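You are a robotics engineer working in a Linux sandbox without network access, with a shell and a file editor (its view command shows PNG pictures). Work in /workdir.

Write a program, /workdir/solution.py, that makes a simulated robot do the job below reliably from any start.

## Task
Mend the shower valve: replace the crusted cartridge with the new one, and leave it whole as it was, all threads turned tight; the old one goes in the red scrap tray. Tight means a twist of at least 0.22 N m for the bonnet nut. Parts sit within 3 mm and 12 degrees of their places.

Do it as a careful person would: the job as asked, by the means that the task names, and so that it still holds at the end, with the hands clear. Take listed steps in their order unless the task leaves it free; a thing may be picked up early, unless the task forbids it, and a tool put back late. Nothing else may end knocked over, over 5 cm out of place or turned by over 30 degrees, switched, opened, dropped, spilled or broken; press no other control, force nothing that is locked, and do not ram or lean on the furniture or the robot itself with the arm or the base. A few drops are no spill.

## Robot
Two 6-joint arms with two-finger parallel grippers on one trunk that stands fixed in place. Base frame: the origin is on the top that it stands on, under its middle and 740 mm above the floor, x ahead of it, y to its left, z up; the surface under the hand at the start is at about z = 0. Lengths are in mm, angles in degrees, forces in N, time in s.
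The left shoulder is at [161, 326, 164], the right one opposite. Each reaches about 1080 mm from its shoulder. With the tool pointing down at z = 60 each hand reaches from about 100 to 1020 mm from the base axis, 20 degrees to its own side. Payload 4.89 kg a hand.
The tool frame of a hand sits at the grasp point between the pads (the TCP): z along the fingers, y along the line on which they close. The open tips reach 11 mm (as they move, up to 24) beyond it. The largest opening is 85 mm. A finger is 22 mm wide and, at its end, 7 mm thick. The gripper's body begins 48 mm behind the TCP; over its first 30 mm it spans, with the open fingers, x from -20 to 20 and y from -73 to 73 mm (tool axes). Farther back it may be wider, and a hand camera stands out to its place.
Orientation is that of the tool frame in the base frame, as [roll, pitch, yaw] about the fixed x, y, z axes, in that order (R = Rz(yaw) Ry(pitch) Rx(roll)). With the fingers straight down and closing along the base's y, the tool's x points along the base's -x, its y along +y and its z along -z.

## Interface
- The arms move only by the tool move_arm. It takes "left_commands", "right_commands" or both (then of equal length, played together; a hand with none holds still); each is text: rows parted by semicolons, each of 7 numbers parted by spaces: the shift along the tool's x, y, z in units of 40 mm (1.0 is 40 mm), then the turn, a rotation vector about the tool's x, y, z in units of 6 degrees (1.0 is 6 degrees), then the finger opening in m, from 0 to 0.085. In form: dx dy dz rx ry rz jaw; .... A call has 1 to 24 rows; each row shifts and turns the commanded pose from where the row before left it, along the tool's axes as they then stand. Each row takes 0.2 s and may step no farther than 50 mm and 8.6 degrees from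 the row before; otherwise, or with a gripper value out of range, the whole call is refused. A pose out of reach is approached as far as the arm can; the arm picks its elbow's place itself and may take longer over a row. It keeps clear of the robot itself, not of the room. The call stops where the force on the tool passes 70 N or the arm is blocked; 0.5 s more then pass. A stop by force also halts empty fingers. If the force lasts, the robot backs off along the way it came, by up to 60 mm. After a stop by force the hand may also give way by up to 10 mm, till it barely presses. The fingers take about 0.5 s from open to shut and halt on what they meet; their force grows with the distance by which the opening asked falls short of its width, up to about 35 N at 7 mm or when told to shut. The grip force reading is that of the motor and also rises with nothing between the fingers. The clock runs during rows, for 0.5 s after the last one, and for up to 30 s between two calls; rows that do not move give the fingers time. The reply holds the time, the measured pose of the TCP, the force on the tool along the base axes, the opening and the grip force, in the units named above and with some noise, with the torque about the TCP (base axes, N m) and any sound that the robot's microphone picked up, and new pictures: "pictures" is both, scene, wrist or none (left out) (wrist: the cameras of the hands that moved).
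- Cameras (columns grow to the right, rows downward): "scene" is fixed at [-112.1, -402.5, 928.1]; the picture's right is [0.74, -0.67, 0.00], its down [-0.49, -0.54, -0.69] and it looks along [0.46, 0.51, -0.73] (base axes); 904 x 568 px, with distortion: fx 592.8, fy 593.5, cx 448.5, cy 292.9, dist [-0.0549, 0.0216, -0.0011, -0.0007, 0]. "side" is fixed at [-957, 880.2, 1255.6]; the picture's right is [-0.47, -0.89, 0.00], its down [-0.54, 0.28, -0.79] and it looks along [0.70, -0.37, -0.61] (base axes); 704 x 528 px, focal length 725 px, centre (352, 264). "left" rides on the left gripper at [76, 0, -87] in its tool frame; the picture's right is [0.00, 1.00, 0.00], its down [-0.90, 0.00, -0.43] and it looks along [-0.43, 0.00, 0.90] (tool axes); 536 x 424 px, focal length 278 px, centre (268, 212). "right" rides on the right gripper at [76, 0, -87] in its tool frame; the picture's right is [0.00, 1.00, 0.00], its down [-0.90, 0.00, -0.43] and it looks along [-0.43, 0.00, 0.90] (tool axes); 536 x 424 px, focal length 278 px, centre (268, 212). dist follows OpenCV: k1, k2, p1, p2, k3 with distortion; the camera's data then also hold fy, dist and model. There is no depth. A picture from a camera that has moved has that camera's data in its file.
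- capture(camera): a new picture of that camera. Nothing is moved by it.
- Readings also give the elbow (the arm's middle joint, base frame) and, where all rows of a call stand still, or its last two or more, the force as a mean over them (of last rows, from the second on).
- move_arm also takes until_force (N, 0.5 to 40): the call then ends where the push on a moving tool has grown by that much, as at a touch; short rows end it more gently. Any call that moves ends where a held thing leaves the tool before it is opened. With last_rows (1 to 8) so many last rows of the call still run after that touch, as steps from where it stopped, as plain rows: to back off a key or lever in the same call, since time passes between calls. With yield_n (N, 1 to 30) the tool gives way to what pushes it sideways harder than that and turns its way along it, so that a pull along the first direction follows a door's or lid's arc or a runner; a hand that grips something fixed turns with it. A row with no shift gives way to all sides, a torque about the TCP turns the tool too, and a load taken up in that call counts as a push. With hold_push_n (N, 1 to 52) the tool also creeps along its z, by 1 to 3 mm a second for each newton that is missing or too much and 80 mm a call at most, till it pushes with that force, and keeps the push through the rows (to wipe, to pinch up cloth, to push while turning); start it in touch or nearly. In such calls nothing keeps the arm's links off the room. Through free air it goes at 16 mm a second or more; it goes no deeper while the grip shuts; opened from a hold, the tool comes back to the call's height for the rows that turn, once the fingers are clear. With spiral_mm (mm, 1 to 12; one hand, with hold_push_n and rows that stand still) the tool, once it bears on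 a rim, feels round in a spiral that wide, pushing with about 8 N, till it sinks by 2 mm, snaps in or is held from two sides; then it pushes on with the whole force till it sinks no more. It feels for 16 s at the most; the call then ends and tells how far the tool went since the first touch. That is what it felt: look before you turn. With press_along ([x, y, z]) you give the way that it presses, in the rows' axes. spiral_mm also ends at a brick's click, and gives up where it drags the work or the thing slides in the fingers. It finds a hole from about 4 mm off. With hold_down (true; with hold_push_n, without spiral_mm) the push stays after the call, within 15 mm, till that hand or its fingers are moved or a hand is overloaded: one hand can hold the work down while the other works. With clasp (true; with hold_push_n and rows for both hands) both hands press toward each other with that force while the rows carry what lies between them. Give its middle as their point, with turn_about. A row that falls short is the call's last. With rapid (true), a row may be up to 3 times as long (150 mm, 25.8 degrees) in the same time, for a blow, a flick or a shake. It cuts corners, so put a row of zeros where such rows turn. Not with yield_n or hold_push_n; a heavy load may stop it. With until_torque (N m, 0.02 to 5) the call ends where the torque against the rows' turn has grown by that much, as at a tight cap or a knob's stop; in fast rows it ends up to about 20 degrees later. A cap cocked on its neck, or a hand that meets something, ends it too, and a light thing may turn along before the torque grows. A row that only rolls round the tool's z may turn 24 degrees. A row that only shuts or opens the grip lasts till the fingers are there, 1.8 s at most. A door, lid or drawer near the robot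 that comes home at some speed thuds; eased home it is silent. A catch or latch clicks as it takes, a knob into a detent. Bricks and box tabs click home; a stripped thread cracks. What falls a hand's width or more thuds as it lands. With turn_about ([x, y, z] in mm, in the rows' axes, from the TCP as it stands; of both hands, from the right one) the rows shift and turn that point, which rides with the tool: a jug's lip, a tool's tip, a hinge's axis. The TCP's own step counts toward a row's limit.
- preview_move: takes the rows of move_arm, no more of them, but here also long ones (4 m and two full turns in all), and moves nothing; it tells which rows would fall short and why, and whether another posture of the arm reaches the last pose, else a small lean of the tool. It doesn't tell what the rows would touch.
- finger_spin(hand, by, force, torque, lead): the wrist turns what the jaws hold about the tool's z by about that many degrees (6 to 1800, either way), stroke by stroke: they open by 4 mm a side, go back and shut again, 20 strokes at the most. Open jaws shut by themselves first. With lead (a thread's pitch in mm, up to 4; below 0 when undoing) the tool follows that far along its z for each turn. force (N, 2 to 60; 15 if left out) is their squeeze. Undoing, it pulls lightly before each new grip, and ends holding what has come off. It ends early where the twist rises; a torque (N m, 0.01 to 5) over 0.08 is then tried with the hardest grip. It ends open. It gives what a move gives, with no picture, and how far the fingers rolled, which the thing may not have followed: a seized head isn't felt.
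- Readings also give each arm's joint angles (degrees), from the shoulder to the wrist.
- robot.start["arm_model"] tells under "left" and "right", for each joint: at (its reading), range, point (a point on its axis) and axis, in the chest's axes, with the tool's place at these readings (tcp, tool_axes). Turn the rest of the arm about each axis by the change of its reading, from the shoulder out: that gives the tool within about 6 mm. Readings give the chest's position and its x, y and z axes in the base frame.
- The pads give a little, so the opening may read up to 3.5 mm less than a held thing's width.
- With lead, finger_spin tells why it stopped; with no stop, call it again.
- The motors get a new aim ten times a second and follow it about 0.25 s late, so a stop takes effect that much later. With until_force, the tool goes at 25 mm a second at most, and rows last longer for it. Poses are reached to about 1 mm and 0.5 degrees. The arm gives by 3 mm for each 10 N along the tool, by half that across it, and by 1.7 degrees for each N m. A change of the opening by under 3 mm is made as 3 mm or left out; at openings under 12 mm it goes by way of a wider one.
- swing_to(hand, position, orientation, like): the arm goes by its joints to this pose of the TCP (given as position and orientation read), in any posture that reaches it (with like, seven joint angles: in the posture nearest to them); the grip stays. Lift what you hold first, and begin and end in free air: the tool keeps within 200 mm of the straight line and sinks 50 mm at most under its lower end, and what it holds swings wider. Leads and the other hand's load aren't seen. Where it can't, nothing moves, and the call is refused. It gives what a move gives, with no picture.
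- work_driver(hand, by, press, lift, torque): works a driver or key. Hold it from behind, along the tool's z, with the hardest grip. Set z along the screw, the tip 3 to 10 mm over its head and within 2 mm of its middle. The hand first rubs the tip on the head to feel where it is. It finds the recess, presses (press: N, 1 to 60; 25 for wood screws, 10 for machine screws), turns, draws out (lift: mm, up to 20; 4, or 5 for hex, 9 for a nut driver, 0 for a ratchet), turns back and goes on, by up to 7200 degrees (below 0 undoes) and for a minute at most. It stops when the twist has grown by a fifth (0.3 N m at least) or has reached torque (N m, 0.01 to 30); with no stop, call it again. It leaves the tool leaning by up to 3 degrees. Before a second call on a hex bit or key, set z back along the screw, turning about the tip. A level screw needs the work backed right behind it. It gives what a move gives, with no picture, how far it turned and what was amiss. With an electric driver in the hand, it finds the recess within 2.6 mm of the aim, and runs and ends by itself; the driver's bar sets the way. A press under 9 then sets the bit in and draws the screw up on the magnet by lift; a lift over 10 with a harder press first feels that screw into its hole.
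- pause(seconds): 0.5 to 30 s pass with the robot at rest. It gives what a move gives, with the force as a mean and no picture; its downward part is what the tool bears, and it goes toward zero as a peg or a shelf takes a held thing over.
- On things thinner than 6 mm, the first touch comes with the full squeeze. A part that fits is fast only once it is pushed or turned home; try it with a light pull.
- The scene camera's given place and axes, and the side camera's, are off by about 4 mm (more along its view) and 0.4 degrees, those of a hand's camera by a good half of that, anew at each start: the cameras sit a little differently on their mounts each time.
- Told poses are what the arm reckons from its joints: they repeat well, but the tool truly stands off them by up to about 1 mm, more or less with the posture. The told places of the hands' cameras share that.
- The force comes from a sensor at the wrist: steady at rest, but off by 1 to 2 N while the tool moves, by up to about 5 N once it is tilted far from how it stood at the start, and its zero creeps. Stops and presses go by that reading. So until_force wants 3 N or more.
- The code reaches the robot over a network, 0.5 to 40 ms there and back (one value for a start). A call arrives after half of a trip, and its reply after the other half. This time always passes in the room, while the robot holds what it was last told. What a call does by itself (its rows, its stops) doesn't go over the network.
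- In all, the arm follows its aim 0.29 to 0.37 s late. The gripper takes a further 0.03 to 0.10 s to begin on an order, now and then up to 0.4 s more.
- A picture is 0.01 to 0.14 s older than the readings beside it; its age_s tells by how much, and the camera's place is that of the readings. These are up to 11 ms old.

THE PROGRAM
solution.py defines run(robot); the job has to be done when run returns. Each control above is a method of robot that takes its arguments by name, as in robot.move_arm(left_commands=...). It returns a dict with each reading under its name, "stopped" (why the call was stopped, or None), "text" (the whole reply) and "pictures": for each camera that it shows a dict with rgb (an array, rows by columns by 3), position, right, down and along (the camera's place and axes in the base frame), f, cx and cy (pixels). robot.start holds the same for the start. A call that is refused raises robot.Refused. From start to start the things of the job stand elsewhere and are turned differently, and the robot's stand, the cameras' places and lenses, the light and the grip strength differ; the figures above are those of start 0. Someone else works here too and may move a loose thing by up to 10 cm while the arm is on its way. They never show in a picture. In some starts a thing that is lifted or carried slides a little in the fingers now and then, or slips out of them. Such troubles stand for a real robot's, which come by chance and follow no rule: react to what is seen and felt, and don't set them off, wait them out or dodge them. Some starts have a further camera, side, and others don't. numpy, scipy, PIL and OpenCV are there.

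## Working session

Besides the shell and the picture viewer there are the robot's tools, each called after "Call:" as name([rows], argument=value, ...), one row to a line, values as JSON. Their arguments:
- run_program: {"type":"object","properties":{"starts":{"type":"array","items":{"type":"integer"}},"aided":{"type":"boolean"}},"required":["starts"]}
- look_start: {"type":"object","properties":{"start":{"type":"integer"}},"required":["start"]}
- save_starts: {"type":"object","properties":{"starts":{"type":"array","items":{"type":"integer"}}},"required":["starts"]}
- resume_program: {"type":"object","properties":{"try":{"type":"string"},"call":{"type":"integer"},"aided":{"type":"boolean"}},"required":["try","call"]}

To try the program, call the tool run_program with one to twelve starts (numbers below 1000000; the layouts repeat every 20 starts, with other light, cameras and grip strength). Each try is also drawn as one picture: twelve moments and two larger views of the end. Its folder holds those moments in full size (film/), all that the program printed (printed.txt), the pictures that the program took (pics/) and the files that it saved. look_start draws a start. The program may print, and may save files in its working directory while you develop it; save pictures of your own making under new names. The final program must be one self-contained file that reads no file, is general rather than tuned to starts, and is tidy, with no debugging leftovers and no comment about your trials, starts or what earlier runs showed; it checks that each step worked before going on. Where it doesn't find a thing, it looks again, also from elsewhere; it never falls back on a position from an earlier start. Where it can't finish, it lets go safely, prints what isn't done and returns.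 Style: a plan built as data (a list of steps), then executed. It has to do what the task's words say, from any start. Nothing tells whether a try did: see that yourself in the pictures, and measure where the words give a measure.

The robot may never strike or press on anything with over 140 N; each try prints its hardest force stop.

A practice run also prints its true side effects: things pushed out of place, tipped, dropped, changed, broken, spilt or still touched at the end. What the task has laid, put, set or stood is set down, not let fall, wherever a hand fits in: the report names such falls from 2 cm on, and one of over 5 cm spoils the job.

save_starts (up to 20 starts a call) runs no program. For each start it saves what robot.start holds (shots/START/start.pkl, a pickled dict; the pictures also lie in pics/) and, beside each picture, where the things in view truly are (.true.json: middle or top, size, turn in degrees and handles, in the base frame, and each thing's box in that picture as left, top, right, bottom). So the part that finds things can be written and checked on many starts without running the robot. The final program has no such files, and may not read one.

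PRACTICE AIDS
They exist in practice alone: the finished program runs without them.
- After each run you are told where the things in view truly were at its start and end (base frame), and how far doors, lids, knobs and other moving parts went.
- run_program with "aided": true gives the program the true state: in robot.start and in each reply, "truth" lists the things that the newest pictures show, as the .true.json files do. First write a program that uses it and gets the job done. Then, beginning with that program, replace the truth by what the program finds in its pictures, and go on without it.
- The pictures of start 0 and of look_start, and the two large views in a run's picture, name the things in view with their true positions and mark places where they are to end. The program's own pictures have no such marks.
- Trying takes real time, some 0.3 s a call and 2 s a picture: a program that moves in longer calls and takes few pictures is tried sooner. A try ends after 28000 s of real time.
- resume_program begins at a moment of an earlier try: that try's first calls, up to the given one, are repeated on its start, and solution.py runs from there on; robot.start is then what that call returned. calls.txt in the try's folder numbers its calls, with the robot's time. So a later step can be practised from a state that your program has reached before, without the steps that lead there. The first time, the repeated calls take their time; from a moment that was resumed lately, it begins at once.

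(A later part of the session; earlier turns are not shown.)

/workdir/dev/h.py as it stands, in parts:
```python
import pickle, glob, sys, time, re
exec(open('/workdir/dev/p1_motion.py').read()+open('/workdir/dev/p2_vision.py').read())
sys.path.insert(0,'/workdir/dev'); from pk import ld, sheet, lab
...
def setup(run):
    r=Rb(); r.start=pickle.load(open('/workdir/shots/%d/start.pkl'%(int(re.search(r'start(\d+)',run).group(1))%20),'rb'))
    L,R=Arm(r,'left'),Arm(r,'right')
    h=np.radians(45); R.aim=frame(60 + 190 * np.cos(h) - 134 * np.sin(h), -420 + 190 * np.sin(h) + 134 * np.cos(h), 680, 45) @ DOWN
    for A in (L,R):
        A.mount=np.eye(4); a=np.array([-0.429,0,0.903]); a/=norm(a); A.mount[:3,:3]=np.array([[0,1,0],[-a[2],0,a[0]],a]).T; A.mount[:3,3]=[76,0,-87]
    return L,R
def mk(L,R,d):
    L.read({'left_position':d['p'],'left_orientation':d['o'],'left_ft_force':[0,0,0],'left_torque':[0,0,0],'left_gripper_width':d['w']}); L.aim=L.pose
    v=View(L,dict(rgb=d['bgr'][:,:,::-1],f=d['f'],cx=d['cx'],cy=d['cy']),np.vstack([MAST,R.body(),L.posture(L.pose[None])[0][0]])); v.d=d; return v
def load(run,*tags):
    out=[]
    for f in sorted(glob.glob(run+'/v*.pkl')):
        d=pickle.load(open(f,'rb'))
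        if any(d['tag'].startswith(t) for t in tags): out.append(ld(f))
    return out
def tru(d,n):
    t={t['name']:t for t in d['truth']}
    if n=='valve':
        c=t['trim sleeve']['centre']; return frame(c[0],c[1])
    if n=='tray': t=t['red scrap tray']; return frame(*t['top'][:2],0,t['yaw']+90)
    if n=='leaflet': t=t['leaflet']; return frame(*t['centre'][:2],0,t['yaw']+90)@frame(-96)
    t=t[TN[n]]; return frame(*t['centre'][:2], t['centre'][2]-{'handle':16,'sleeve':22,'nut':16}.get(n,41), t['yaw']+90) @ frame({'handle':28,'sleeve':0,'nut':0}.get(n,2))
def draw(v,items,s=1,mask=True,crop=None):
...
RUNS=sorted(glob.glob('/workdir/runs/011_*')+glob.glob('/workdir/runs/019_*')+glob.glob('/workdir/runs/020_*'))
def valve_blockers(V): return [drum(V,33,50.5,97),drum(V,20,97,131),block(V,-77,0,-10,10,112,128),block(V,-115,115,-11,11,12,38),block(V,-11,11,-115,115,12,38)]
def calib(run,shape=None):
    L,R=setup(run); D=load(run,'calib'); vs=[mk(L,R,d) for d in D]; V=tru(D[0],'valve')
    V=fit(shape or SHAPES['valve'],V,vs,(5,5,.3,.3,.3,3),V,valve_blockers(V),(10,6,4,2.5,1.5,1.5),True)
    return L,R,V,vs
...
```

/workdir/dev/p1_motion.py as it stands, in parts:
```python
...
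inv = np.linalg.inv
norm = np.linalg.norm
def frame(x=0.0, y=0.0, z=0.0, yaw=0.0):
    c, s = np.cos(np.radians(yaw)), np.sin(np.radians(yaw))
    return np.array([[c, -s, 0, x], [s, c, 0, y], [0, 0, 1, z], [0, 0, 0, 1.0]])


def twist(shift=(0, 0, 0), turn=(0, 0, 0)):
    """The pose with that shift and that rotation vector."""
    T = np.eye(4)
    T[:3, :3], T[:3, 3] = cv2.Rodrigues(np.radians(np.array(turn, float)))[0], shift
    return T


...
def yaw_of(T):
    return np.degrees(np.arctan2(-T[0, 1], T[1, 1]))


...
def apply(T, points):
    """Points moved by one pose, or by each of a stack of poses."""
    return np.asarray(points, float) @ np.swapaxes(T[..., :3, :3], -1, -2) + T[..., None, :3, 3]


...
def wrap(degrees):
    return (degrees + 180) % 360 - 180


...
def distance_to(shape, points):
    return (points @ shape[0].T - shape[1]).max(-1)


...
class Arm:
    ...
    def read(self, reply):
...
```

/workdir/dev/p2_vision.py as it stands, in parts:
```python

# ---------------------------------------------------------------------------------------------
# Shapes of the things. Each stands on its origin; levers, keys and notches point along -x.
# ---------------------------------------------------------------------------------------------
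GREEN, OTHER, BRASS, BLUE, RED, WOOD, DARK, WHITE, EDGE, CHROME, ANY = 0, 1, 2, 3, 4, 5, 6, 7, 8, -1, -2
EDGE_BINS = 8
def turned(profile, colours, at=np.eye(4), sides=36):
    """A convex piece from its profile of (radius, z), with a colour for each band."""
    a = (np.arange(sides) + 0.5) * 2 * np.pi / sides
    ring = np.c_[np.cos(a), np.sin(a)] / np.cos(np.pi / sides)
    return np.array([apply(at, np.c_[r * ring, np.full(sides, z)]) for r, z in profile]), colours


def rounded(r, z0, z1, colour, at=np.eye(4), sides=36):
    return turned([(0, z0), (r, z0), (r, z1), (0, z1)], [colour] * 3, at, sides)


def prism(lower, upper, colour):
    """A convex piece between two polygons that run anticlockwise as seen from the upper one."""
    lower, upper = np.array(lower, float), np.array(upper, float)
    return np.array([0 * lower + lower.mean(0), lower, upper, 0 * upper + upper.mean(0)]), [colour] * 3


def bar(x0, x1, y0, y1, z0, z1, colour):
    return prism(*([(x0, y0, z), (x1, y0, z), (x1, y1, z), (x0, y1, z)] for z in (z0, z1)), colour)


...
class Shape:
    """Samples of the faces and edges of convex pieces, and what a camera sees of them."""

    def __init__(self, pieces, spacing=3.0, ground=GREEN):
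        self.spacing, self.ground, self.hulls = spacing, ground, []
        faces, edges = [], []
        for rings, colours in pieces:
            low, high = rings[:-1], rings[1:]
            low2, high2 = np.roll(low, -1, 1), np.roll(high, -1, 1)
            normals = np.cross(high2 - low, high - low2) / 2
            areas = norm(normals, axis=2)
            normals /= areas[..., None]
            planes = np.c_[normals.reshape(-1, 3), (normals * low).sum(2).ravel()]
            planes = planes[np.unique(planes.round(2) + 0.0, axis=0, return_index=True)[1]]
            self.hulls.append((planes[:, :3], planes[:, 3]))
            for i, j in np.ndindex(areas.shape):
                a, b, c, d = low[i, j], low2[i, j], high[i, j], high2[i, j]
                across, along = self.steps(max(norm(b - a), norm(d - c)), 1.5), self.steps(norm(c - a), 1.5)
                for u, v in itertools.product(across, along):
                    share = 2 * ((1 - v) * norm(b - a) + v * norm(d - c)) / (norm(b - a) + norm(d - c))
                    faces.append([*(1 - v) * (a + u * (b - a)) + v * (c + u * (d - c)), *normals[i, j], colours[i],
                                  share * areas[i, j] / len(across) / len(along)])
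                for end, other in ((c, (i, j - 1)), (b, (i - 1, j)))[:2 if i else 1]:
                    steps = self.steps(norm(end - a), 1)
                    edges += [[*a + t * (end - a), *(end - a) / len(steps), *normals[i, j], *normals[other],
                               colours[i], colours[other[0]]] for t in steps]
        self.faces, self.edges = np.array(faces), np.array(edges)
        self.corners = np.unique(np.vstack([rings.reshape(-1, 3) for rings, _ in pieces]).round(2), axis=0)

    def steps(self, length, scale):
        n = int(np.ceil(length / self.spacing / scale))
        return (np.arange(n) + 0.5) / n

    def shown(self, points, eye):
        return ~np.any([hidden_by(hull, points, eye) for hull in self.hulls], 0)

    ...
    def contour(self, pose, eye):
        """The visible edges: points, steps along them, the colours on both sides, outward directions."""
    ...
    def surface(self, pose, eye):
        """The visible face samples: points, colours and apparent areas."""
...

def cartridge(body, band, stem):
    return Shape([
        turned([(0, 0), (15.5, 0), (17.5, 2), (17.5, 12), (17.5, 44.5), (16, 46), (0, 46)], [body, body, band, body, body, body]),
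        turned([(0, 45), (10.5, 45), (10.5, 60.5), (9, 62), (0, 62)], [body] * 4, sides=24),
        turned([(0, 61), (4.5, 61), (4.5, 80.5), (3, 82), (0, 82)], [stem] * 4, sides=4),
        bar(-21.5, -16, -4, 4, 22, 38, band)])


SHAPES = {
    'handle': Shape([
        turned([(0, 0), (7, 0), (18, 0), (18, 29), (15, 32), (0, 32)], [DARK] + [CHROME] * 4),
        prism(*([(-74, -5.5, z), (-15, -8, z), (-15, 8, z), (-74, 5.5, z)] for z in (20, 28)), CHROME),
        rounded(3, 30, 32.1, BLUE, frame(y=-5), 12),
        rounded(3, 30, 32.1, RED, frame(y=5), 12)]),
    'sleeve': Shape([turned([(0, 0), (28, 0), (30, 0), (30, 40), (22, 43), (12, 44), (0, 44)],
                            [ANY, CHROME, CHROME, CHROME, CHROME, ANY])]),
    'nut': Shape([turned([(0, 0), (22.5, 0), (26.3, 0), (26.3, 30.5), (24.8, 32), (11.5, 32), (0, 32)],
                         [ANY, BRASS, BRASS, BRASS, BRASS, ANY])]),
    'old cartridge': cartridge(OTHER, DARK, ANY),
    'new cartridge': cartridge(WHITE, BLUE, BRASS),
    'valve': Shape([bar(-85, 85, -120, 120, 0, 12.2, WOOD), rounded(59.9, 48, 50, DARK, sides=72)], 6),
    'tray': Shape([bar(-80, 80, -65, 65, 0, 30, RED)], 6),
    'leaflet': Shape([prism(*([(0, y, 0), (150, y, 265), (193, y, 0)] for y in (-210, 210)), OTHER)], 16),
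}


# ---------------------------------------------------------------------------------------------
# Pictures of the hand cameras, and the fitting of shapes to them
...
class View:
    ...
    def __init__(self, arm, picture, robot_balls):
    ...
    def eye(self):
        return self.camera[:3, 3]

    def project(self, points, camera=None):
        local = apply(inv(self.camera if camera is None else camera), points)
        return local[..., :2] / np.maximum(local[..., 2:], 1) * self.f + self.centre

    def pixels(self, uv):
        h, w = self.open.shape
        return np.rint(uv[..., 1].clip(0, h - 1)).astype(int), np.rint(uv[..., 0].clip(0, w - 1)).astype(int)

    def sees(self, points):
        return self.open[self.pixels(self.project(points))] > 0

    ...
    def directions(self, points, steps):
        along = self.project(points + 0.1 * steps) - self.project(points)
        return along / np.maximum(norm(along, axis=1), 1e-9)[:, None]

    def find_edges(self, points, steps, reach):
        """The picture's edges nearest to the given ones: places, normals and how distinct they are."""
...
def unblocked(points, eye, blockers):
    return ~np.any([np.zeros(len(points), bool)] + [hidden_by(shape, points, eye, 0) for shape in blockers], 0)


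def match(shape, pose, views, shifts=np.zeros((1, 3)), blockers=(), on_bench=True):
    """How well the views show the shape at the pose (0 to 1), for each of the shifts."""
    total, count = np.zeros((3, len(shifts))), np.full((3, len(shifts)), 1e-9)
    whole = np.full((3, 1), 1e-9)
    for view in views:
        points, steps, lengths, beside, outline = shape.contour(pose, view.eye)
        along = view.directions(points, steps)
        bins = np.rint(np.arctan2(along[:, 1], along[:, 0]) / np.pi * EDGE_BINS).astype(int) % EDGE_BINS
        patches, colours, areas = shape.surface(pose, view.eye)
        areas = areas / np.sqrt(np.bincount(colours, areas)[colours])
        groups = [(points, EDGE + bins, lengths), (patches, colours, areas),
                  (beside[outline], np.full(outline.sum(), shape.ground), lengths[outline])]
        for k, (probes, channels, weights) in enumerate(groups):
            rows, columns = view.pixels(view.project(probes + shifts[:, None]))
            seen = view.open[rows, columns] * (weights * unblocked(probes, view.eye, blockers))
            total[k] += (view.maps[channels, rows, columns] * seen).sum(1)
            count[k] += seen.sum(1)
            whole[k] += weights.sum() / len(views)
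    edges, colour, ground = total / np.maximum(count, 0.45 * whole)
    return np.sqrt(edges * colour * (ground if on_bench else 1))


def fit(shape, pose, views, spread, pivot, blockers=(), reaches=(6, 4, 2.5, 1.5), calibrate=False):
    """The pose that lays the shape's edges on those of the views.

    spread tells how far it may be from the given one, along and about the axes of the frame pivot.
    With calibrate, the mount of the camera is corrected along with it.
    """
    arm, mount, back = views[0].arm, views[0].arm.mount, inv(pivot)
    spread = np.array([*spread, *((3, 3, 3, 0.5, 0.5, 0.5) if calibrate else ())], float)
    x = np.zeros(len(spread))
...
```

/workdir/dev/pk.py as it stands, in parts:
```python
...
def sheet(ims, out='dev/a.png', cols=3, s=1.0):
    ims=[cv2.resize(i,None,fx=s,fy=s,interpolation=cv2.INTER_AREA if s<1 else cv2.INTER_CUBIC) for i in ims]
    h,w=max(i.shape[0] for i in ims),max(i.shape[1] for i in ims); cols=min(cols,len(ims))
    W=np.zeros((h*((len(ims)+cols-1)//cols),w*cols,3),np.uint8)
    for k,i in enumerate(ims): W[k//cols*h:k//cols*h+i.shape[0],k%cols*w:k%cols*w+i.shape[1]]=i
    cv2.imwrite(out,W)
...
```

```bash
cd /workdir && cat > dev/t5.py <<'EOF'
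exec(open('dev/h.py').read())
def valve(p): return Shape([bar(-p[0], p[0], -p[1], p[1], 0, p[2], WOOD), rounded(p[3], 48, 50, DARK, sides=72)], 6)
out=[]
for run in RUNS[:14]:
    L,R,V,vs=calib(run); m0=L.mount.copy()
    vs=vs+[mk(L,R,d) for d in load(run,'survey','over handle','at handle','at sleeve','over sleeve','over nut','at nut','over old','at old') if norm(np.array(d['p'][:2])-V[:2,3])<5 or d['tag']=='survey']
    B=valve_blockers(V); p0=np.array([85,120,12.2,59.9]); S=valve(p0); x=np.zeros(17)
    def warp(P,x):
        P=P.copy(); pl=P[:,2]>30; P[pl,:2]*=1+x[15]/60; P[~pl,0]*=1+x[12]/85; P[~pl,1]*=1+x[13]/120; P[~pl&(P[:,2]>6),2]+=x[14]; return apply(V@twist(x[:3],x[3:6]),P)
    M=[]
    for v in vs:
        P,st,ln,_,_=S.contour(V,v.eye); k=v.sees(P)&unblocked(P,v.eye,B)
        if k.sum()<5: continue
        q,n,tr=v.find_edges(P[k],st[k],2); M.append((v,apply(inv(V),P[k]),q,n,tr))
    def res(x):
        return np.concatenate([((((v.project(warp(P,x),v.tool@m0@twist(x[6:9],x[9:12]))-v.centre)*(1+x[16]/278)+v.centre-q)*n).sum(1)*tr) for v,P,q,n,tr in M]+[[x[2]*30]])
    o=least_squares(res,x,loss='cauchy',f_scale=.4); out.append(o.x); print(run[-9:],o.x,np.median(abs(o.fun)).round(2))
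print(np.mean(out,0),np.std(out,0))
EOF
python3 dev/t5.py
```

```text
11_start0 [ 0.07  0.02  0.   -0.06  0.01 -0.12  0.38 -0.14  0.38 -0.   -0.09  0.07 -0.15 -0.21  0.03 -0.2   0.16] 0.15
11_start9 [ 0.05  0.03  0.   -0.05 -0.05  0.    0.2  -0.54  0.36 -0.12 -0.04 -0.01  0.02 -0.06  0.19 -0.07 -0.44] 0.17
19_start1 [-0.08  0.04 -0.   -0.03 -0.01  0.01  0.14 -0.13  0.3  -0.03 -0.03 -0.01 -0.16 -0.24  0.17 -0.12  0.11] 0.15
9_start10 [ 0.12  0.09  0.    0.04 -0.01  0.02 -0.11 -0.49  0.49 -0.07 -0.   -0.03 -0.26 -0.32  0.04 -0.07  0.06] 0.19
9_start11 [ 0.02  0.02 -0.    0.01  0.01  0.16 -0.57 -0.4   0.42 -0.08  0.14 -0.12 -0.14 -0.27 -0.03 -0.07 -0.02] 0.13
9_start12 [ 0.04  0.04  0.   -0.    0.01  0.03  0.06 -0.09  0.12 -0.02 -0.01 -0.05 -0.18 -0.26  0.24 -0.18  0.34] 0.16
19_start2 [-0.04 -0.03  0.   -0.02  0.01  0.21  0.   -0.    0.3  -0.02  0.04 -0.22 -0.08 -0.12  0.22 -0.09 -0.23] 0.16
19_start3 [ 0.02 -0.08 -0.   -0.08  0.    0.05  0.41 -0.08  0.2  -0.02 -0.07 -0.08 -0.17 -0.26  0.19 -0.17  0.34] 0.16
19_start5 [ 0.   -0.01  0.    0.    0.01 -0.06 -0.24 -0.35  0.73 -0.07  0.04  0.08 -0.25 -0.38  0.2  -0.16 -0.12] 0.14
19_start6 [-0.09  0.08 -0.    0.02 -0.01  0.34 -0.19 -0.2   0.4  -0.07  0.09 -0.3  -0.03 -0.14  0.1  -0.14 -0.27] 0.15
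19_start7 [-0.09 -0.02  0.   -0.01  0.    0.25 -0.13 -0.03  0.85 -0.    0.08 -0.23 -0.09 -0.18 -0.03 -0.15 -0.46] 0.15
19_start8 [-0.02 -0.07 -0.   -0.03  0.01  0.04  0.07 -0.24  0.67 -0.04  0.01 -0.05 -0.25 -0.36  0.07 -0.12 -0.03] 0.13
0_start13 [ 0.05 -0.02  0.   -0.02 -0.05  0.18 -0.16 -0.23  0.59 -0.04  0.06 -0.16 -0.12 -0.11 -0.06 -0.04 -0.47] 0.14
0_start14 [-0.06 -0.01  0.   -0.06  0.01 -0.03  0.26 -0.25  0.35 -0.06 -0.05  0.   -0.09 -0.17  0.1  -0.08 -0.07] 0.14
[ 0.    0.01  0.   -0.02 -0.    0.08  0.01 -0.23  0.44 -0.05  0.01 -0.08 -0.14 -0.22  0.1  -0.12 -0.08] [0.06 0.05 0.   0.03 0.02 0.13 0.26 0.16 0.2  0.03 0.06 0.11 0.08 0.09 0.1  0.05 0.26]
```

```bash
cd /workdir && python3 - <<'EOF'
s=open('dev/p2_vision.py').read()
i=s.index("def cartridge(body"); j=s.index("# ---------------------------------------------------------------------------------------------\n# Pictures")
s=s[:i]+'''def cartridge(body, band, stem):
    return Shape([
        turned([(0, 0), (15.5, 0), (17.5, 2), (17.5, 13.2), (17.5, 45.5), (16, 46.2), (0, 46.2)],
               [body, body, band, body, body, body]),
        turned([(0, 45), (10.5, 45), (10.5, 61.1), (9, 61.8), (0, 61.8)], [body] * 4, sides=24),
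        turned([(0, 61), (4.45, 61), (4.45, 80.9), (3.05, 82.4), (0, 82.4)], [stem] * 4, sides=4),
        bar(-21, -16, -3.9, 3.9, 21.6, 38, band)])


SHAPES = {
    'handle': Shape([
        turned([(0, 0), (7, 0), (18, 0), (17.4, 26.8), (15, 32.4), (0, 32.4)], [DARK] + [CHROME] * 4),
        prism(*([(-73, -5.3, z), (-15, -7.7, z), (-15, 7.7, z), (-73, 5.3, z)] for z in (20, 28)), CHROME),
        rounded(2.8, 30, 32.6, BLUE, frame(y=-5), 12), rounded(2.8, 30, 32.6, RED, frame(y=5), 12)]),
    'sleeve': Shape([turned([(0, 0), (28, 0), (30, 0), (30, 40.6), (28.5, 43.1), (11.8, 44.3), (0, 44.3)],
                            [ANY, CHROME, CHROME, CHROME, CHROME, ANY])]),
    'nut': Shape([turned([(0, 0), (22.5, 0), (27, 0), (27, 29.8), (25, 32.3), (11.3, 32.3), (0, 32.3)],
                         [ANY, BRASS, BRASS, BRASS, BRASS, ANY])]),
    'old cartridge': cartridge(OTHER, DARK, ANY),
    'new cartridge': cartridge(WHITE, BLUE, BRASS),
    'valve': Shape([bar(-84.85, 84.85, -119.8, 119.8, 0, 12.3, WOOD), rounded(59.8, 48, 50, DARK, sides=72)], 6),
    'tray': Shape([bar(-80, 80, -65, 65, 0, 30, RED)], 6),
    'leaflet': Shape([prism(*([(0, y, 0), (193, y, 0), (150, y, 265)] for y in (210, -210)), OTHER)], 16),
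}


'''+s[j:]
i=s.index("def match("); j=s.index("def fit(")
s=s[:i]+'''def match(shape, pose, views, shifts=np.zeros((1, 3)), blockers=(), most=400):
    """How well the views show the shape's edges, its colours and the bench round it (0 to 1), for each shift."""
    total, count, whole = np.zeros((3, len(shifts))), np.zeros((3, len(shifts))), np.full((3, 1), 1e-9)
    for view in views:
        points, steps, lengths, beside, outline = shape.contour(pose, view.eye)
        along = view.directions(points, steps)
        bins = np.rint(np.arctan2(along[:, 1], along[:, 0]) / np.pi * EDGE_BINS).astype(int) % EDGE_BINS
        patches, colours, areas = shape.surface(pose, view.eye)
        groups = [(points, EDGE + bins, lengths), (patches, colours, areas / np.sqrt(np.bincount(colours, areas)[colours])),
                  (beside[outline], np.full(outline.sum(), GREEN), lengths[outline])]
        for k, (probes, channels, weights) in enumerate(groups):
            if len(probes) > most:
                picked = np.searchsorted(np.cumsum(weights), (np.arange(most) + 0.5) / most * weights.sum())
                probes, channels, weights = probes[picked], channels[picked], np.full(most, weights.sum() / most)
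            rows, columns = view.pixels(view.project(probes + shifts[:, None]))
            seen = view.open[rows, columns] * (weights * unblocked(probes, view.eye, blockers))
            total[k] += (view.maps[channels, rows, columns] * seen).sum(1)
            count[k] += seen.sum(1)
            whole[k] += weights.sum() / len(views)
    return total / np.maximum(count, 0.45 * whole)


def likeness(shape, pose, views, blockers=()):
    edges, colour, _ = match(shape, pose, views, blockers=blockers)[:, 0]
    return float(edges ** 0.6 * colour ** 0.4)


'''+s[j:]
s=s.replace("def __init__(self, pieces, spacing=3.0, ground=GREEN):\n        self.spacing, self.ground, self.hulls = spacing, ground, []","def __init__(self, pieces, spacing=3.0):\n        self.spacing, self.hulls = spacing, []")
s=s.replace("""        self.corners = np.unique(np.vstack([rings.reshape(-1, 3) for rings, _ in pieces]).round(2), axis=0)
""","""        self.corners = np.unique(np.vstack([rings.reshape(-1, 3) for rings, _ in pieces]).round(2), axis=0)
        self.middle = (self.corners.min(0) + self.corners.max(0)) / 2

    def resting(self, turn):
        \"\"\"The pose with that turn whose middle is over the origin and whose lowest point is at z = 0.\"\"\"
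        x, y, _ = apply(turn, [self.middle])[0]
        return frame(-x, -y, -apply(turn, self.corners)[:, 2].min()) @ turn
""")
s+='''

def grid(x0, x1, y0, y1, step, z=0.0):
    return np.array(list(itertools.product(np.arange(x0, x1 + 1e-6, step), np.arange(y0, y1 + 1e-6, step), [z])))


def search(shape, rests, places, views, blockers=(), tries=8):
    """The likeness and the pose of the best fit among the resting poses at the places."""
    for view in views:
        probes = places + (0, 0, apply(rests[0], [shape.middle])[0, 2])
        rows, columns = view.pixels(view.project(probes))
        reach = int(14 * view.f / (view.eye[2] - probes[0, 2])) | 1 if len(places) else 1
        bare = cv2.erode(view.maps[GREEN], np.ones((reach, reach)))[rows, columns] > 0.5
        places = places[~(bare & (view.open[rows, columns] > 0))]
    tiles = np.unique((places[:, :2] - places[:, :2].min(0, initial=1e4)) // (50 * shape.spacing), axis=0, return_inverse=True)[1].ravel()
    rough = []
    for tile in (places[tiles == k] for k in np.unique(tiles)):
        for rest in rests:
            edges, colour, bench = match(shape, twist(tile.mean(0)) @ rest, views, tile - tile.mean(0), most=40)
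            scores = (edges + 0.5) * colour * (bench + 0.15)
            rough.append((scores.max(), twist(tile[scores.argmax()]) @ rest))
    fits = [(0.0, None)]
    for _, pose in sorted(rough, key=lambda found: -found[0])[:tries]:
        pivot = twist(apply(pose, [shape.middle])[0])
        pose = fit(shape, pose, views, (10, 10, 0.5, 0.5, 0.5, 10), pivot, blockers, (8, 5, 3, 2))
        fits.append((likeness(shape, pose, views, blockers), pose))
    return max(fits, key=lambda found: found[0])
'''
open('dev/p2_vision.py','w').write(s)
EOF
cat > dev/t6.py <<'EOF'
exec(open('dev/h.py').read())
ims=[]
for run in RUNS[int(sys.argv[1])::2]:
    L,R=setup(run); D=load(run,'survey')[:3 if '020_' in run else 4]; vs=[mk(L,R,d) for d in D]; it=[]; B=[]; out=''
    for n,yaws,step in (('valve',range(0,180,10),8),('tray',range(0,180,10),8),('leaflet',range(-60,61,8),16),('new cartridge',range(0,360,90),5)):
        S=SHAPES[n]; t=time.time(); P=grid(0,750,-550,650,step)
        for b in B: P=P[distance_to(b,P+(0,0,6))>10]
        sc,T=search(S,[S.resting(frame(yaw=a)) for a in yaws],P,vs,B)
        T0=None
        for d in load(run,'survey','calib','look'):
            try: T0=tru(d,n); break
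            except KeyError: pass
        e=inv(T0)@T; it.append((n,T)); out+=' | %s %.2f %s %.0f %.1fs'%(n[:4],sc,e[:3,3].round(0),wrap(2*yaw_of(e))/2,time.time()-t)
        if n!='new cartridge': B+=[(h[0]@T[:3,:3].T,h[1]+h[0]@T[:3,:3].T@T[:3,3]) for h in S.hulls]
        if n=='valve': B+=valve_blockers(T)[:2]
    print(run[-8:],out,flush=True); ims.append(draw(vs[1],it))
if sys.argv[1]=='0': sheet(ims[-6:],cols=3)
EOF
(python3 dev/t6.py 0 & python3 dev/t6.py 1 > dev/o1.txt; wait; cat dev/o1.txt)
```

```text
1_start0  | valv 0.67 [-0.  3.  0.] -0 4.5s | tray 0.66 [-0.  4.  0.] -1 3.0s | leaf 0.91 [ 0.  3. -1.] 0 1.0s | new  0.67 [-2.  2.  0.] -47 2.7s
9_start1  | valv 0.61 [ 2.  4. -2.] 0 3.7s | tray 0.62 [-3.  6. -1.] 2 2.4s | leaf 0.88 [ 2.  3. -0.] 0 1.0s | new  0.59 [ 5. -3. -1.] -9 2.5s
_start11  | valv 0.60 [-0.  4. -1.] -0 4.5s | tray 0.65 [-2.  1. -1.] 0 3.0s | leaf 0.95 [-0.  4.  0.] -1 1.2s | new  0.72 [ 0. -4. -1.] 87 2.5s
9_start2  | valv 0.61 [ 6.  2. -2.] -0 3.9s | tray 0.78 [ 2.  3. -1.] 0 2.6s | leaf 0.92 [ 7.  0. -0.] -1 0.9s | new  0.68 [ 5. -3. -1.] 27 2.3s
9_start5  | valv 0.69 [-2.  1. -0.] 0 4.1s | tray 0.72 [-1.  1. -1.] 0 2.7s | leaf 0.91 [ 4. -5.  0.] 2 0.9s | new  0.78 [-0.  1. -0.] 21 2.4s
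9_start7  | valv 0.64 [ 0.  1. -1.] -0 3.7s | tray 0.66 [ 1.  4. -1.] 0 2.4s | leaf 0.93 [ 1.  1. -0.] -1 1.3s | new  0.65 [ 1. -0. -0.] 0 3.1s
_start13  | valv 0.70 [-2.  0. -0.] -0 4.7s | tray 0.75 [-0.  1. -1.] -1 3.6s | leaf 0.96 [-1.  2.  0.] -1 1.2s | new  0.71 [ 2.  1. -0.] -32 2.9s
_start15  | valv 0.71 [-1. -1. -2.] -0 4.7s | tray 0.72 [-2. -3. -1.] 1 3.0s | leaf 0.87 [-1. -1. -0.] -0 1.2s | new  0.84 [ 2. -0. -1.] 86 2.5s
_start17  | valv 0.69 [-2.  1.  0.] 0 4.6s | tray 0.75 [-2.  1. -1.] -0 3.2s | leaf 0.97 [-0.  2. -0.] 1 0.9s | new  0.83 [ 0. -1. -0.] 81 2.9s
_start19  | valv 0.69 [-1. -0.  1.] 0 5.2s | tray 0.74 [-3.  1. -1.] 1 3.4s | leaf 0.88 [ 1. -0.  1.] -0 1.3s | new  0.84 [1. 1. 1.] 80 3.2s
1_start9  | valv 0.66 [-0.  1.  1.] 0 4.0s | tray 0.57 [-0. -1. -0.] 1 3.0s | leaf 0.91 [ 0. -1.  1.] -1 1.1s | new  0.67 [-2. -0. -0.] 43 2.5s
_start10  | valv 0.64 [-3.  1.  1.] 0 4.8s | tray 0.71 [-1. -2. -0.] 1 2.8s | leaf 0.94 [-1.  1.  2.] -1 1.1s | new  0.77 [ 3. -0.  1.] -8 2.7s
_start12  | valv 0.60 [0. 5. 0.] -1 4.1s | tray 0.55 [-5.  6. -0.] -2 2.7s | leaf 0.92 [ 2.  2. -0.] -0 1.0s | new  0.64 [-2. -3.  1.] -24 2.3s
9_start3  | valv 0.64 [ 3.  0. -2.] -0 4.7s | tray 0.57 [ 1. -0. -0.] 2 3.0s | leaf 0.91 [ 3.  1. -0.] -0 1.0s | new  0.66 [ 0.  3. -1.] -16 2.5s
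9_start6  | valv 0.68 [-1. -0.  0.] -1 4.0s | tray 0.67 [-2. -0. -1.] -0 2.5s | leaf 0.96 [-0. -2.  1.] -1 1.0s | new  0.71 [-4.  0. -0.] 82 2.4s
9_start8  | valv 0.68 [ 0.  2. -1.] 0 4.0s | tray 0.64 [-0. -2. -1.] -1 3.2s | leaf 0.95 [0. 3. 0.] -0 1.5s | new  0.77 [-1.  1. -1.] -52 3.6s
_start14  | valv 0.70 [-1.  3. -2.] 0 5.3s | tray 0.72 [-3. -0. -1.] 1 3.6s | leaf 0.97 [-0.  3. -1.] -0 1.2s | new  0.82 [ 3.  2. -0.] 21 2.9s
_start16  | valv 0.71 [-2. -1. -1.] 0 5.2s | tray 0.73 [-2. -3. -0.] 3 3.9s | leaf 0.97 [-0. -1. -1.] 1 1.1s | new  0.74 [ 0. -3.  0.] 40 3.1s
_start18  | valv 0.66 [ 0. -3.  1.] 0 4.7s | tray 0.70 [-1. -2. -1.] -0 3.5s | leaf 0.94 [ 4. -3.  1.] 1 1.0s | new  0.79 [2. 3. 0.] 65 2.9s
_start24  | valv 0.68 [-1. -2.  1.] -0 4.8s | tray 0.72 [ 0.  1. -1.] -0 3.3s | leaf 0.92 [ 1. -6.  1.] -0 1.1s | new  0.78 [0. 3. 1.] -75 2.9s
```

```bash
cd /workdir && ls dev && cat dev/p1_motion.py
```

```text
a.png
aided.py
base.py
h.py
m4.npy
meas.py
meas2.py
mont.py
o1.txt
p1_motion.py
p2_vision.py
pk.py
scenes0.png
scenes12.png
scenes18.png
scenes6.png
spy.py
t1.py
t2.py
t3.py
t4.py
t5.py
t6.py
t_route.py
tri.py
x1.py
x_head.py
import itertools
from dataclasses import dataclass

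import cv2
import numpy as np
from scipy.optimize import least_squares
from scipy.spatial.transform import Rotation as Rot


class Trouble(Exception):
    """A step did not work; it may be tried again after a new look."""


# ---------------------------------------------------------------------------------------------
# Poses: 4 x 4 matrices, in mm and degrees
# ---------------------------------------------------------------------------------------------

DOWN = np.diag([-1.0, 1.0, -1.0, 1.0])      # fingers down, the hand camera on the -x side
inv = np.linalg.inv
norm = np.linalg.norm


def frame(x=0.0, y=0.0, z=0.0, yaw=0.0):
    c, s = np.cos(np.radians(yaw)), np.sin(np.radians(yaw))
    return np.array([[c, -s, 0, x], [s, c, 0, y], [0, 0, 1, z], [0, 0, 0, 1.0]])


def twist(shift=(0, 0, 0), turn=(0, 0, 0)):
    """The pose with that shift and that rotation vector."""
    T = np.eye(4)
    T[:3, :3], T[:3, 3] = cv2.Rodrigues(np.radians(np.array(turn, float)))[0], shift
    return T


def turn_of(T):
    return Rot.from_matrix(T[:3, :3]).as_rotvec(degrees=True)


def yaw_of(T):
    return np.degrees(np.arctan2(-T[0, 1], T[1, 1]))


def angle(a, b):
    return np.degrees(np.arccos(np.clip(np.dot(a, b) / norm(a) / norm(b), -1, 1)))


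def tilt_of(T):
    return angle(T[:3, 2], (0, 0, 1))


def apply(T, points):
    """Points moved by one pose, or by each of a stack of poses."""
    return np.asarray(points, float) @ np.swapaxes(T[..., :3, :3], -1, -2) + T[..., None, :3, 3]


def raised(T, dz):
    return frame(z=dz) @ T


def wrap(degrees):
    return (degrees + 180) % 360 - 180


def lean_and_yaw(T):
    """A tool pose as a turn about the vertical, followed by a lean away from straight down."""
    axis = np.cross((0, 0, -1), T[:3, 2])
    lean = axis / max(norm(axis), 1e-9) * angle((0, 0, -1), T[:3, 2])
    return lean, yaw_of(twist(turn=-lean) @ T)


def between(a, b, step=35.0, laps=0):
    """Tool poses from a (left out) to b, one for each row; laps takes the yaw the other way round."""
    (lean_a, yaw_a), (lean_b, yaw_b) = lean_and_yaw(a), lean_and_yaw(b)
    sweep, shift = wrap(yaw_b - yaw_a) + 360 * laps, b[:3, 3] - a[:3, 3]
    n = int(np.ceil(max(1, norm(shift) / step, (abs(sweep) + norm(lean_b - lean_a)) / 8)))
    return [twist(a[:3, 3] + t * shift, lean_a + t * (lean_b - lean_a)) @ frame(yaw=yaw_a + t * sweep) @ DOWN
            for t in np.arange(1, n + 1) / n]


# ---------------------------------------------------------------------------------------------
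# Clearance: the robot as balls, the things around it as convex solids
# ---------------------------------------------------------------------------------------------

def solid(T, faces):
    """A convex solid from faces (nx, ny, nz, distance) given in the frame T."""
    faces = np.array(faces, float)
    normals = faces[:, :3] @ T[:3, :3].T
    return normals, faces[:, 3] + normals @ T[:3, 3]


def block(T, x0, x1, y0, y1, z0, z1, more=()):
    return solid(T, [(-1, 0, 0, -x0), (1, 0, 0, x1), (0, -1, 0, -y0), (0, 1, 0, y1),
                     (0, 0, -1, -z0), (0, 0, 1, z1), *more])


def drum(T, r, z0, z1):
    sides = [(np.cos(a), np.sin(a), 0, r) for a in np.radians(np.arange(0, 360, 30))]
    return solid(T, sides + [(0, 0, -1, -z0), (0, 0, 1, z1)])


def distance_to(shape, points):
    return (points @ shape[0].T - shape[1]).max(-1)


def rod(a, b, radius, n):
    """n balls (x, y, z, radius) from a to b."""
    t = np.linspace(0, 1, n)[:, None]
    centres = np.asarray(a, float)[..., None, :] * (1 - t) + np.asarray(b, float)[..., None, :] * t
    return np.concatenate([centres, np.full(centres.shape[:-1] + (1,), float(radius))], -1)


def gap(balls, others):
    """The smallest distance between two sets of balls, for each pose."""
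    apart = norm(balls[..., :, None, :3] - others[..., None, :, :3], axis=-1)
    return (apart - balls[..., :, None, 3] - others[..., None, :, 3]).min((-1, -2))


MAST = np.vstack([rod((0, 0, 30), (0, 0, 70), 50, 2), rod((-85, 0, 105), (70, 0, 105), 30, 6),
                  rod((-17, 0, 118), (-162, 0, 768), 24, 18), rod((-140, 0, 810), (-90, 0, 860), 60, 2)])
UPPER_ARM, FOREARM, WRIST_OFFSET, WRIST_LINK, TOOL_LENGTH, SHOULDER_Z = 425.0, 392.0, 134.0, 100.0, 242.0, 164.0
ROBOT_MARGIN = 14.0
OPEN = 85.0


def tip_depth(opening):
    """How far the finger tips reach beyond the TCP."""
    return 24.0 - 13.0 * (opening / OPEN) ** 2


def hand_balls(opening):
    half, tip = opening / 2, tip_depth(opening)
    balls = [(0, 0, -80, 36), (0, 0, -120, 46), (0, 0, -160, 46), (0, 0, -200, 42),
             (80, 0, -94, 28), (52, 0, -114, 22), (-48, 0, -108, 22)]
    for s in (-1, 1):
        balls += [(x, s * (half + 3.5), tip - z, 5) for x in (-6, 6) for z in (5, 17)]
        balls += [(0, s * (half + 8), tip - 36, 13), (0, s * (half + 13), tip - 56, 17),
                  (0, s * (40 + half * 0.3), -68, 22)]
    return np.array(balls, float)


class Arm:
    """One arm: its kinematics, its readings and its moves."""

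    def __init__(self, robot, side):
        self.robot, self.side = robot, side
        self.hand = 1 if side == 'right' else -1
        self.foot = np.array([*robot.start['arm_model'][side]['point'][0][:2], 0.0])
        self.read(robot.start)
        self.aim = self.pose.copy()         # the commanded pose, which the rows start from
        self.jaw = OPEN                     # the commanded opening
        picture = robot.start['pictures'][side]
        camera = np.eye(4)
        camera[:3] = np.transpose([picture[key] for key in ('right', 'down', 'along', 'position')])
        self.mount = inv(self.pose) @ camera    # the hand camera in the tool frame

    def read(self, reply):
        self.reply = reply
        self.pose = np.eye(4)
        self.pose[:3, :3] = Rot.from_euler('xyz', reply[self.side + '_orientation'], degrees=True).as_matrix()
        self.pose[:3, 3] = reply[self.side + '_position']
        self.force = np.array(reply[self.side + '_ft_force'], float)
        self.torque = np.array(reply[self.side + '_torque'], float)
        self.width = reply[self.side + '_gripper_width']
        return reply

    def heading(self, points):
        d = np.asarray(points, float) - self.foot
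        reach = np.maximum(np.hypot(d[..., 0], d[..., 1]), WRIST_OFFSET)
        return np.arctan2(d[..., 1], d[..., 0]) - self.hand * np.arcsin(WRIST_OFFSET / reach)

    def posture(self, poses):
        """For a stack of tool poses: balls of the lower and the outer arm, reachability, wrist roll."""
        along, up = poses[:, :3, 2], np.array([0, 0, 1.0])
        wrist = poses[:, :3, 3] - TOOL_LENGTH * along
        h = self.heading(wrist)
        ahead = np.stack([np.cos(h), np.sin(h), 0 * h], 1)
        left = np.cross(up, ahead)
        inward = self.hand * left
        link = np.cross(along, left)
        bend = norm(link, axis=1)
        link /= np.maximum(bend, 1e-6)[:, None]
        shoulder = np.broadcast_to(self.foot + SHOULDER_Z * up, wrist.shape)
        knuckle = wrist - WRIST_LINK * link - WRIST_OFFSET * inward
        out, rise = ((knuckle - shoulder) * ahead).sum(1), knuckle[:, 2] - SHOULDER_Z
        span = np.hypot(out, rise)
        lean = np.arctan2(out, rise) - np.arccos(np.clip(
            (UPPER_ARM ** 2 + span ** 2 - FOREARM ** 2) / (2 * UPPER_ARM * span), -1, 1))
        elbow = shoulder + UPPER_ARM * (np.sin(lean)[:, None] * ahead + np.cos(lean)[:, None] * up)
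        roll = np.degrees(np.arctan2((poses[:, :3, 1] * link).sum(1), -(poses[:, :3, 0] * link).sum(1)))
        reachable = ((span > 128) & (span < 803) & (abs(roll) < 164) & (bend > 0.3) & (abs(np.degrees(h)) < 160)
                     & (norm((wrist - self.foot)[:, :2], axis=1) > WRIST_OFFSET + 25))
        lower = np.concatenate([
            rod(shoulder - 130 * up, shoulder + 20 * up, 62, 4),
            rod(shoulder + 60 * inward, shoulder + 158 * inward, 61, 4),
            rod(shoulder + 138 * inward, elbow + 138 * inward, 51, 12)], 1)
        outer = np.concatenate([
            rod(elbow + 27 * inward, elbow + 147 * inward, 56, 4),
            rod(elbow + 7 * inward, knuckle + 7 * inward, 42, 10),
            rod(knuckle - 13 * inward, knuckle + 127 * inward, 41, 4),
            rod(wrist - 110 * link, wrist + 10 * link, 41, 4),
            rod(wrist - 20 * along, wrist + 20 * along, 41, 2)], 1)
        return lower, outer, reachable, roll

    def balls(self, poses, local):
        centres = apply(poses, local[:, :3])
        return np.concatenate([centres, np.broadcast_to(local[:, 3:], centres.shape[:2] + (1,))], -1)

    def body(self):
        poses = self.aim[None]
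        return np.concatenate([*self.posture(poses)[:2], self.balls(poses, hand_balls(OPEN))], 1)[0]

    def rows(self, poses):
        rows = []
        for a, b in zip([self.aim, *poses], poses):
            step = inv(a) @ b
            rows.append(' '.join('%.6f' % v for v in (*step[:3, 3] / 40, *turn_of(step) / 6, self.jaw / 1000)))
        return {self.side + '_commands': ';'.join(rows)}

    def allowed(self, poses):
        """Whether the robot itself finds every pose of the path in reach."""
        stride = int(np.ceil(len(poses) / 24))
        try:
            reply = self.robot.preview_move(**self.rows(poses[::-stride][::-1]))
        except self.robot.Refused:
            return True
        return 'fall short' not in reply['text']

    def play(self, poses, **options):
        """Moves through the poses, one row each. True if the move was stopped."""
        for first in range(0, len(poses), 24):
            part = poses[first:first + 24]
            asked = {k: v for k, v in options.items() if k != 'pictures' or first + 24 >= len(poses)}
            reply = self.read(self.robot.move_arm(**self.rows(part), **asked))
            if 'out of reach' in reply['text']:
                self.aim = self.pose.copy()
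                raise Trouble('the %s arm fell short' % self.side)
            if reply['stopped']:
                line = part[-1][:3, 3] - self.aim[:3, 3]
                if 'until_force' not in options or norm(line) < 0.1 or 'as much as was asked' not in reply['stopped']:
                    self.aim = self.pose.copy()
                    raise Trouble(reply['stopped'])
                done = (self.pose[:3, 3] - self.aim[:3, 3]) @ line / (line @ line)
                self.aim = twist(done * line) @ self.aim
                return True
            self.aim = part[-1].copy()
        return False

    def trust_reading(self):
        """In free air the reading corrects the bookkeeping of the commanded pose."""
        error = inv(self.aim) @ self.pose
        self.aim = self.aim @ twist(error[:3, 3] * (1 if norm(error[:3, 3]) > 2 else 0.6), turn_of(error) * 0.35)

    def line(self, goal, step=35.0, **options):
        return self.play(between(self.aim, goal, step), **options)

    def rest(self, rows=2, **options):
        return self.play([self.aim] * rows, **options)

    def grip(self, opening):
        self.jaw = opening
        self.rest(1)


class Room:
    """What the arms must keep clear of, and the ways round it."""

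    def __init__(self, arms):
        self.arms = arms
        self.solids = {}                    # name -> list of convex solids

    def clearance(self, arm, poses, opening=OPEN, load=None, ignore=(), alone=False):
        """Spare room at each tool pose; negative where the pose will not do."""
        poses = np.asarray(poses)
        lower, outer, reachable, _ = arm.posture(poses)
        local = hand_balls(opening)
        fingers = arm.balls(poses, local)
        hand = fingers if load is None else arm.balls(poses, np.vstack([local, np.c_[load, np.full(len(load), 3.0)]]))
        whole = np.concatenate([lower[:, 4:], outer, hand], 1)
        others = [MAST] + [other.body() for other in self.arms if other is not arm and not alone]
        spare = np.minimum(gap(np.concatenate([outer[:, -6:], hand], 1), lower), gap(whole, np.vstack(others)))
        spare = np.minimum(spare - ROBOT_MARGIN, 6 * ((fingers[..., 2] - fingers[..., 3]).min(1) - 1))
        for name, shapes in self.solids.items():
            if name not in ignore:
                for shape in shapes:
                    spare = np.minimum(spare, (distance_to(shape, whole[..., :3]) - whole[..., 3]).min(1) - 4)
        return np.where(reachable, spare, -1000.0)

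    def routes(self, arm, goal, opening, load):
        """Clear paths to the goal as lists of legs, the low and short ones first."""
        start = arm.aim
        need = min(8.0, self.clearance(arm, [start, goal], opening, load).min() - 2)
        rise, distance = goal[2, 3] - start[2, 3], norm(goal[:3, 3] - start[:3, 3])
        lifts = [(0, 0)] + [(max(rise, 0) + dz, max(-rise, 0) + dz) for dz in (0, 30, 70, 130, 200, 300)]
        bows = [np.zeros(3)] + [frame(yaw=a)[:3, 0] * size for size in (80, 160, 260) for a in range(0, 360, 45)]
        for (up, down), bow in sorted(itertools.product(lifts, bows), key=lambda way: min(way[0]) + norm(way[1])):
            a, b = raised(start, up), raised(goal, down)
            for laps in (0, 1, -1):
                cruise = between(a, b, 35 * (distance + 1) / (distance + 1 + np.pi * norm(bow)), laps)
                cruise = [twist(bow * np.sin(np.pi * (k + 1) / len(cruise))) @ T for k, T in enumerate(cruise)]
                legs = [between(start, a)] * int(up > 1) + [cruise] + [between(b, goal)] * int(down > 1)
                path = np.array([start, *itertools.chain(*legs)])
                if abs(np.diff(arm.posture(path)[3])).max() < 60:
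                    path = np.concatenate([path[1:], (path[1:] + path[:-1]) / 2])
                    if self.clearance(arm, path, opening, load).min() >= need:
                        yield legs
                    break
```

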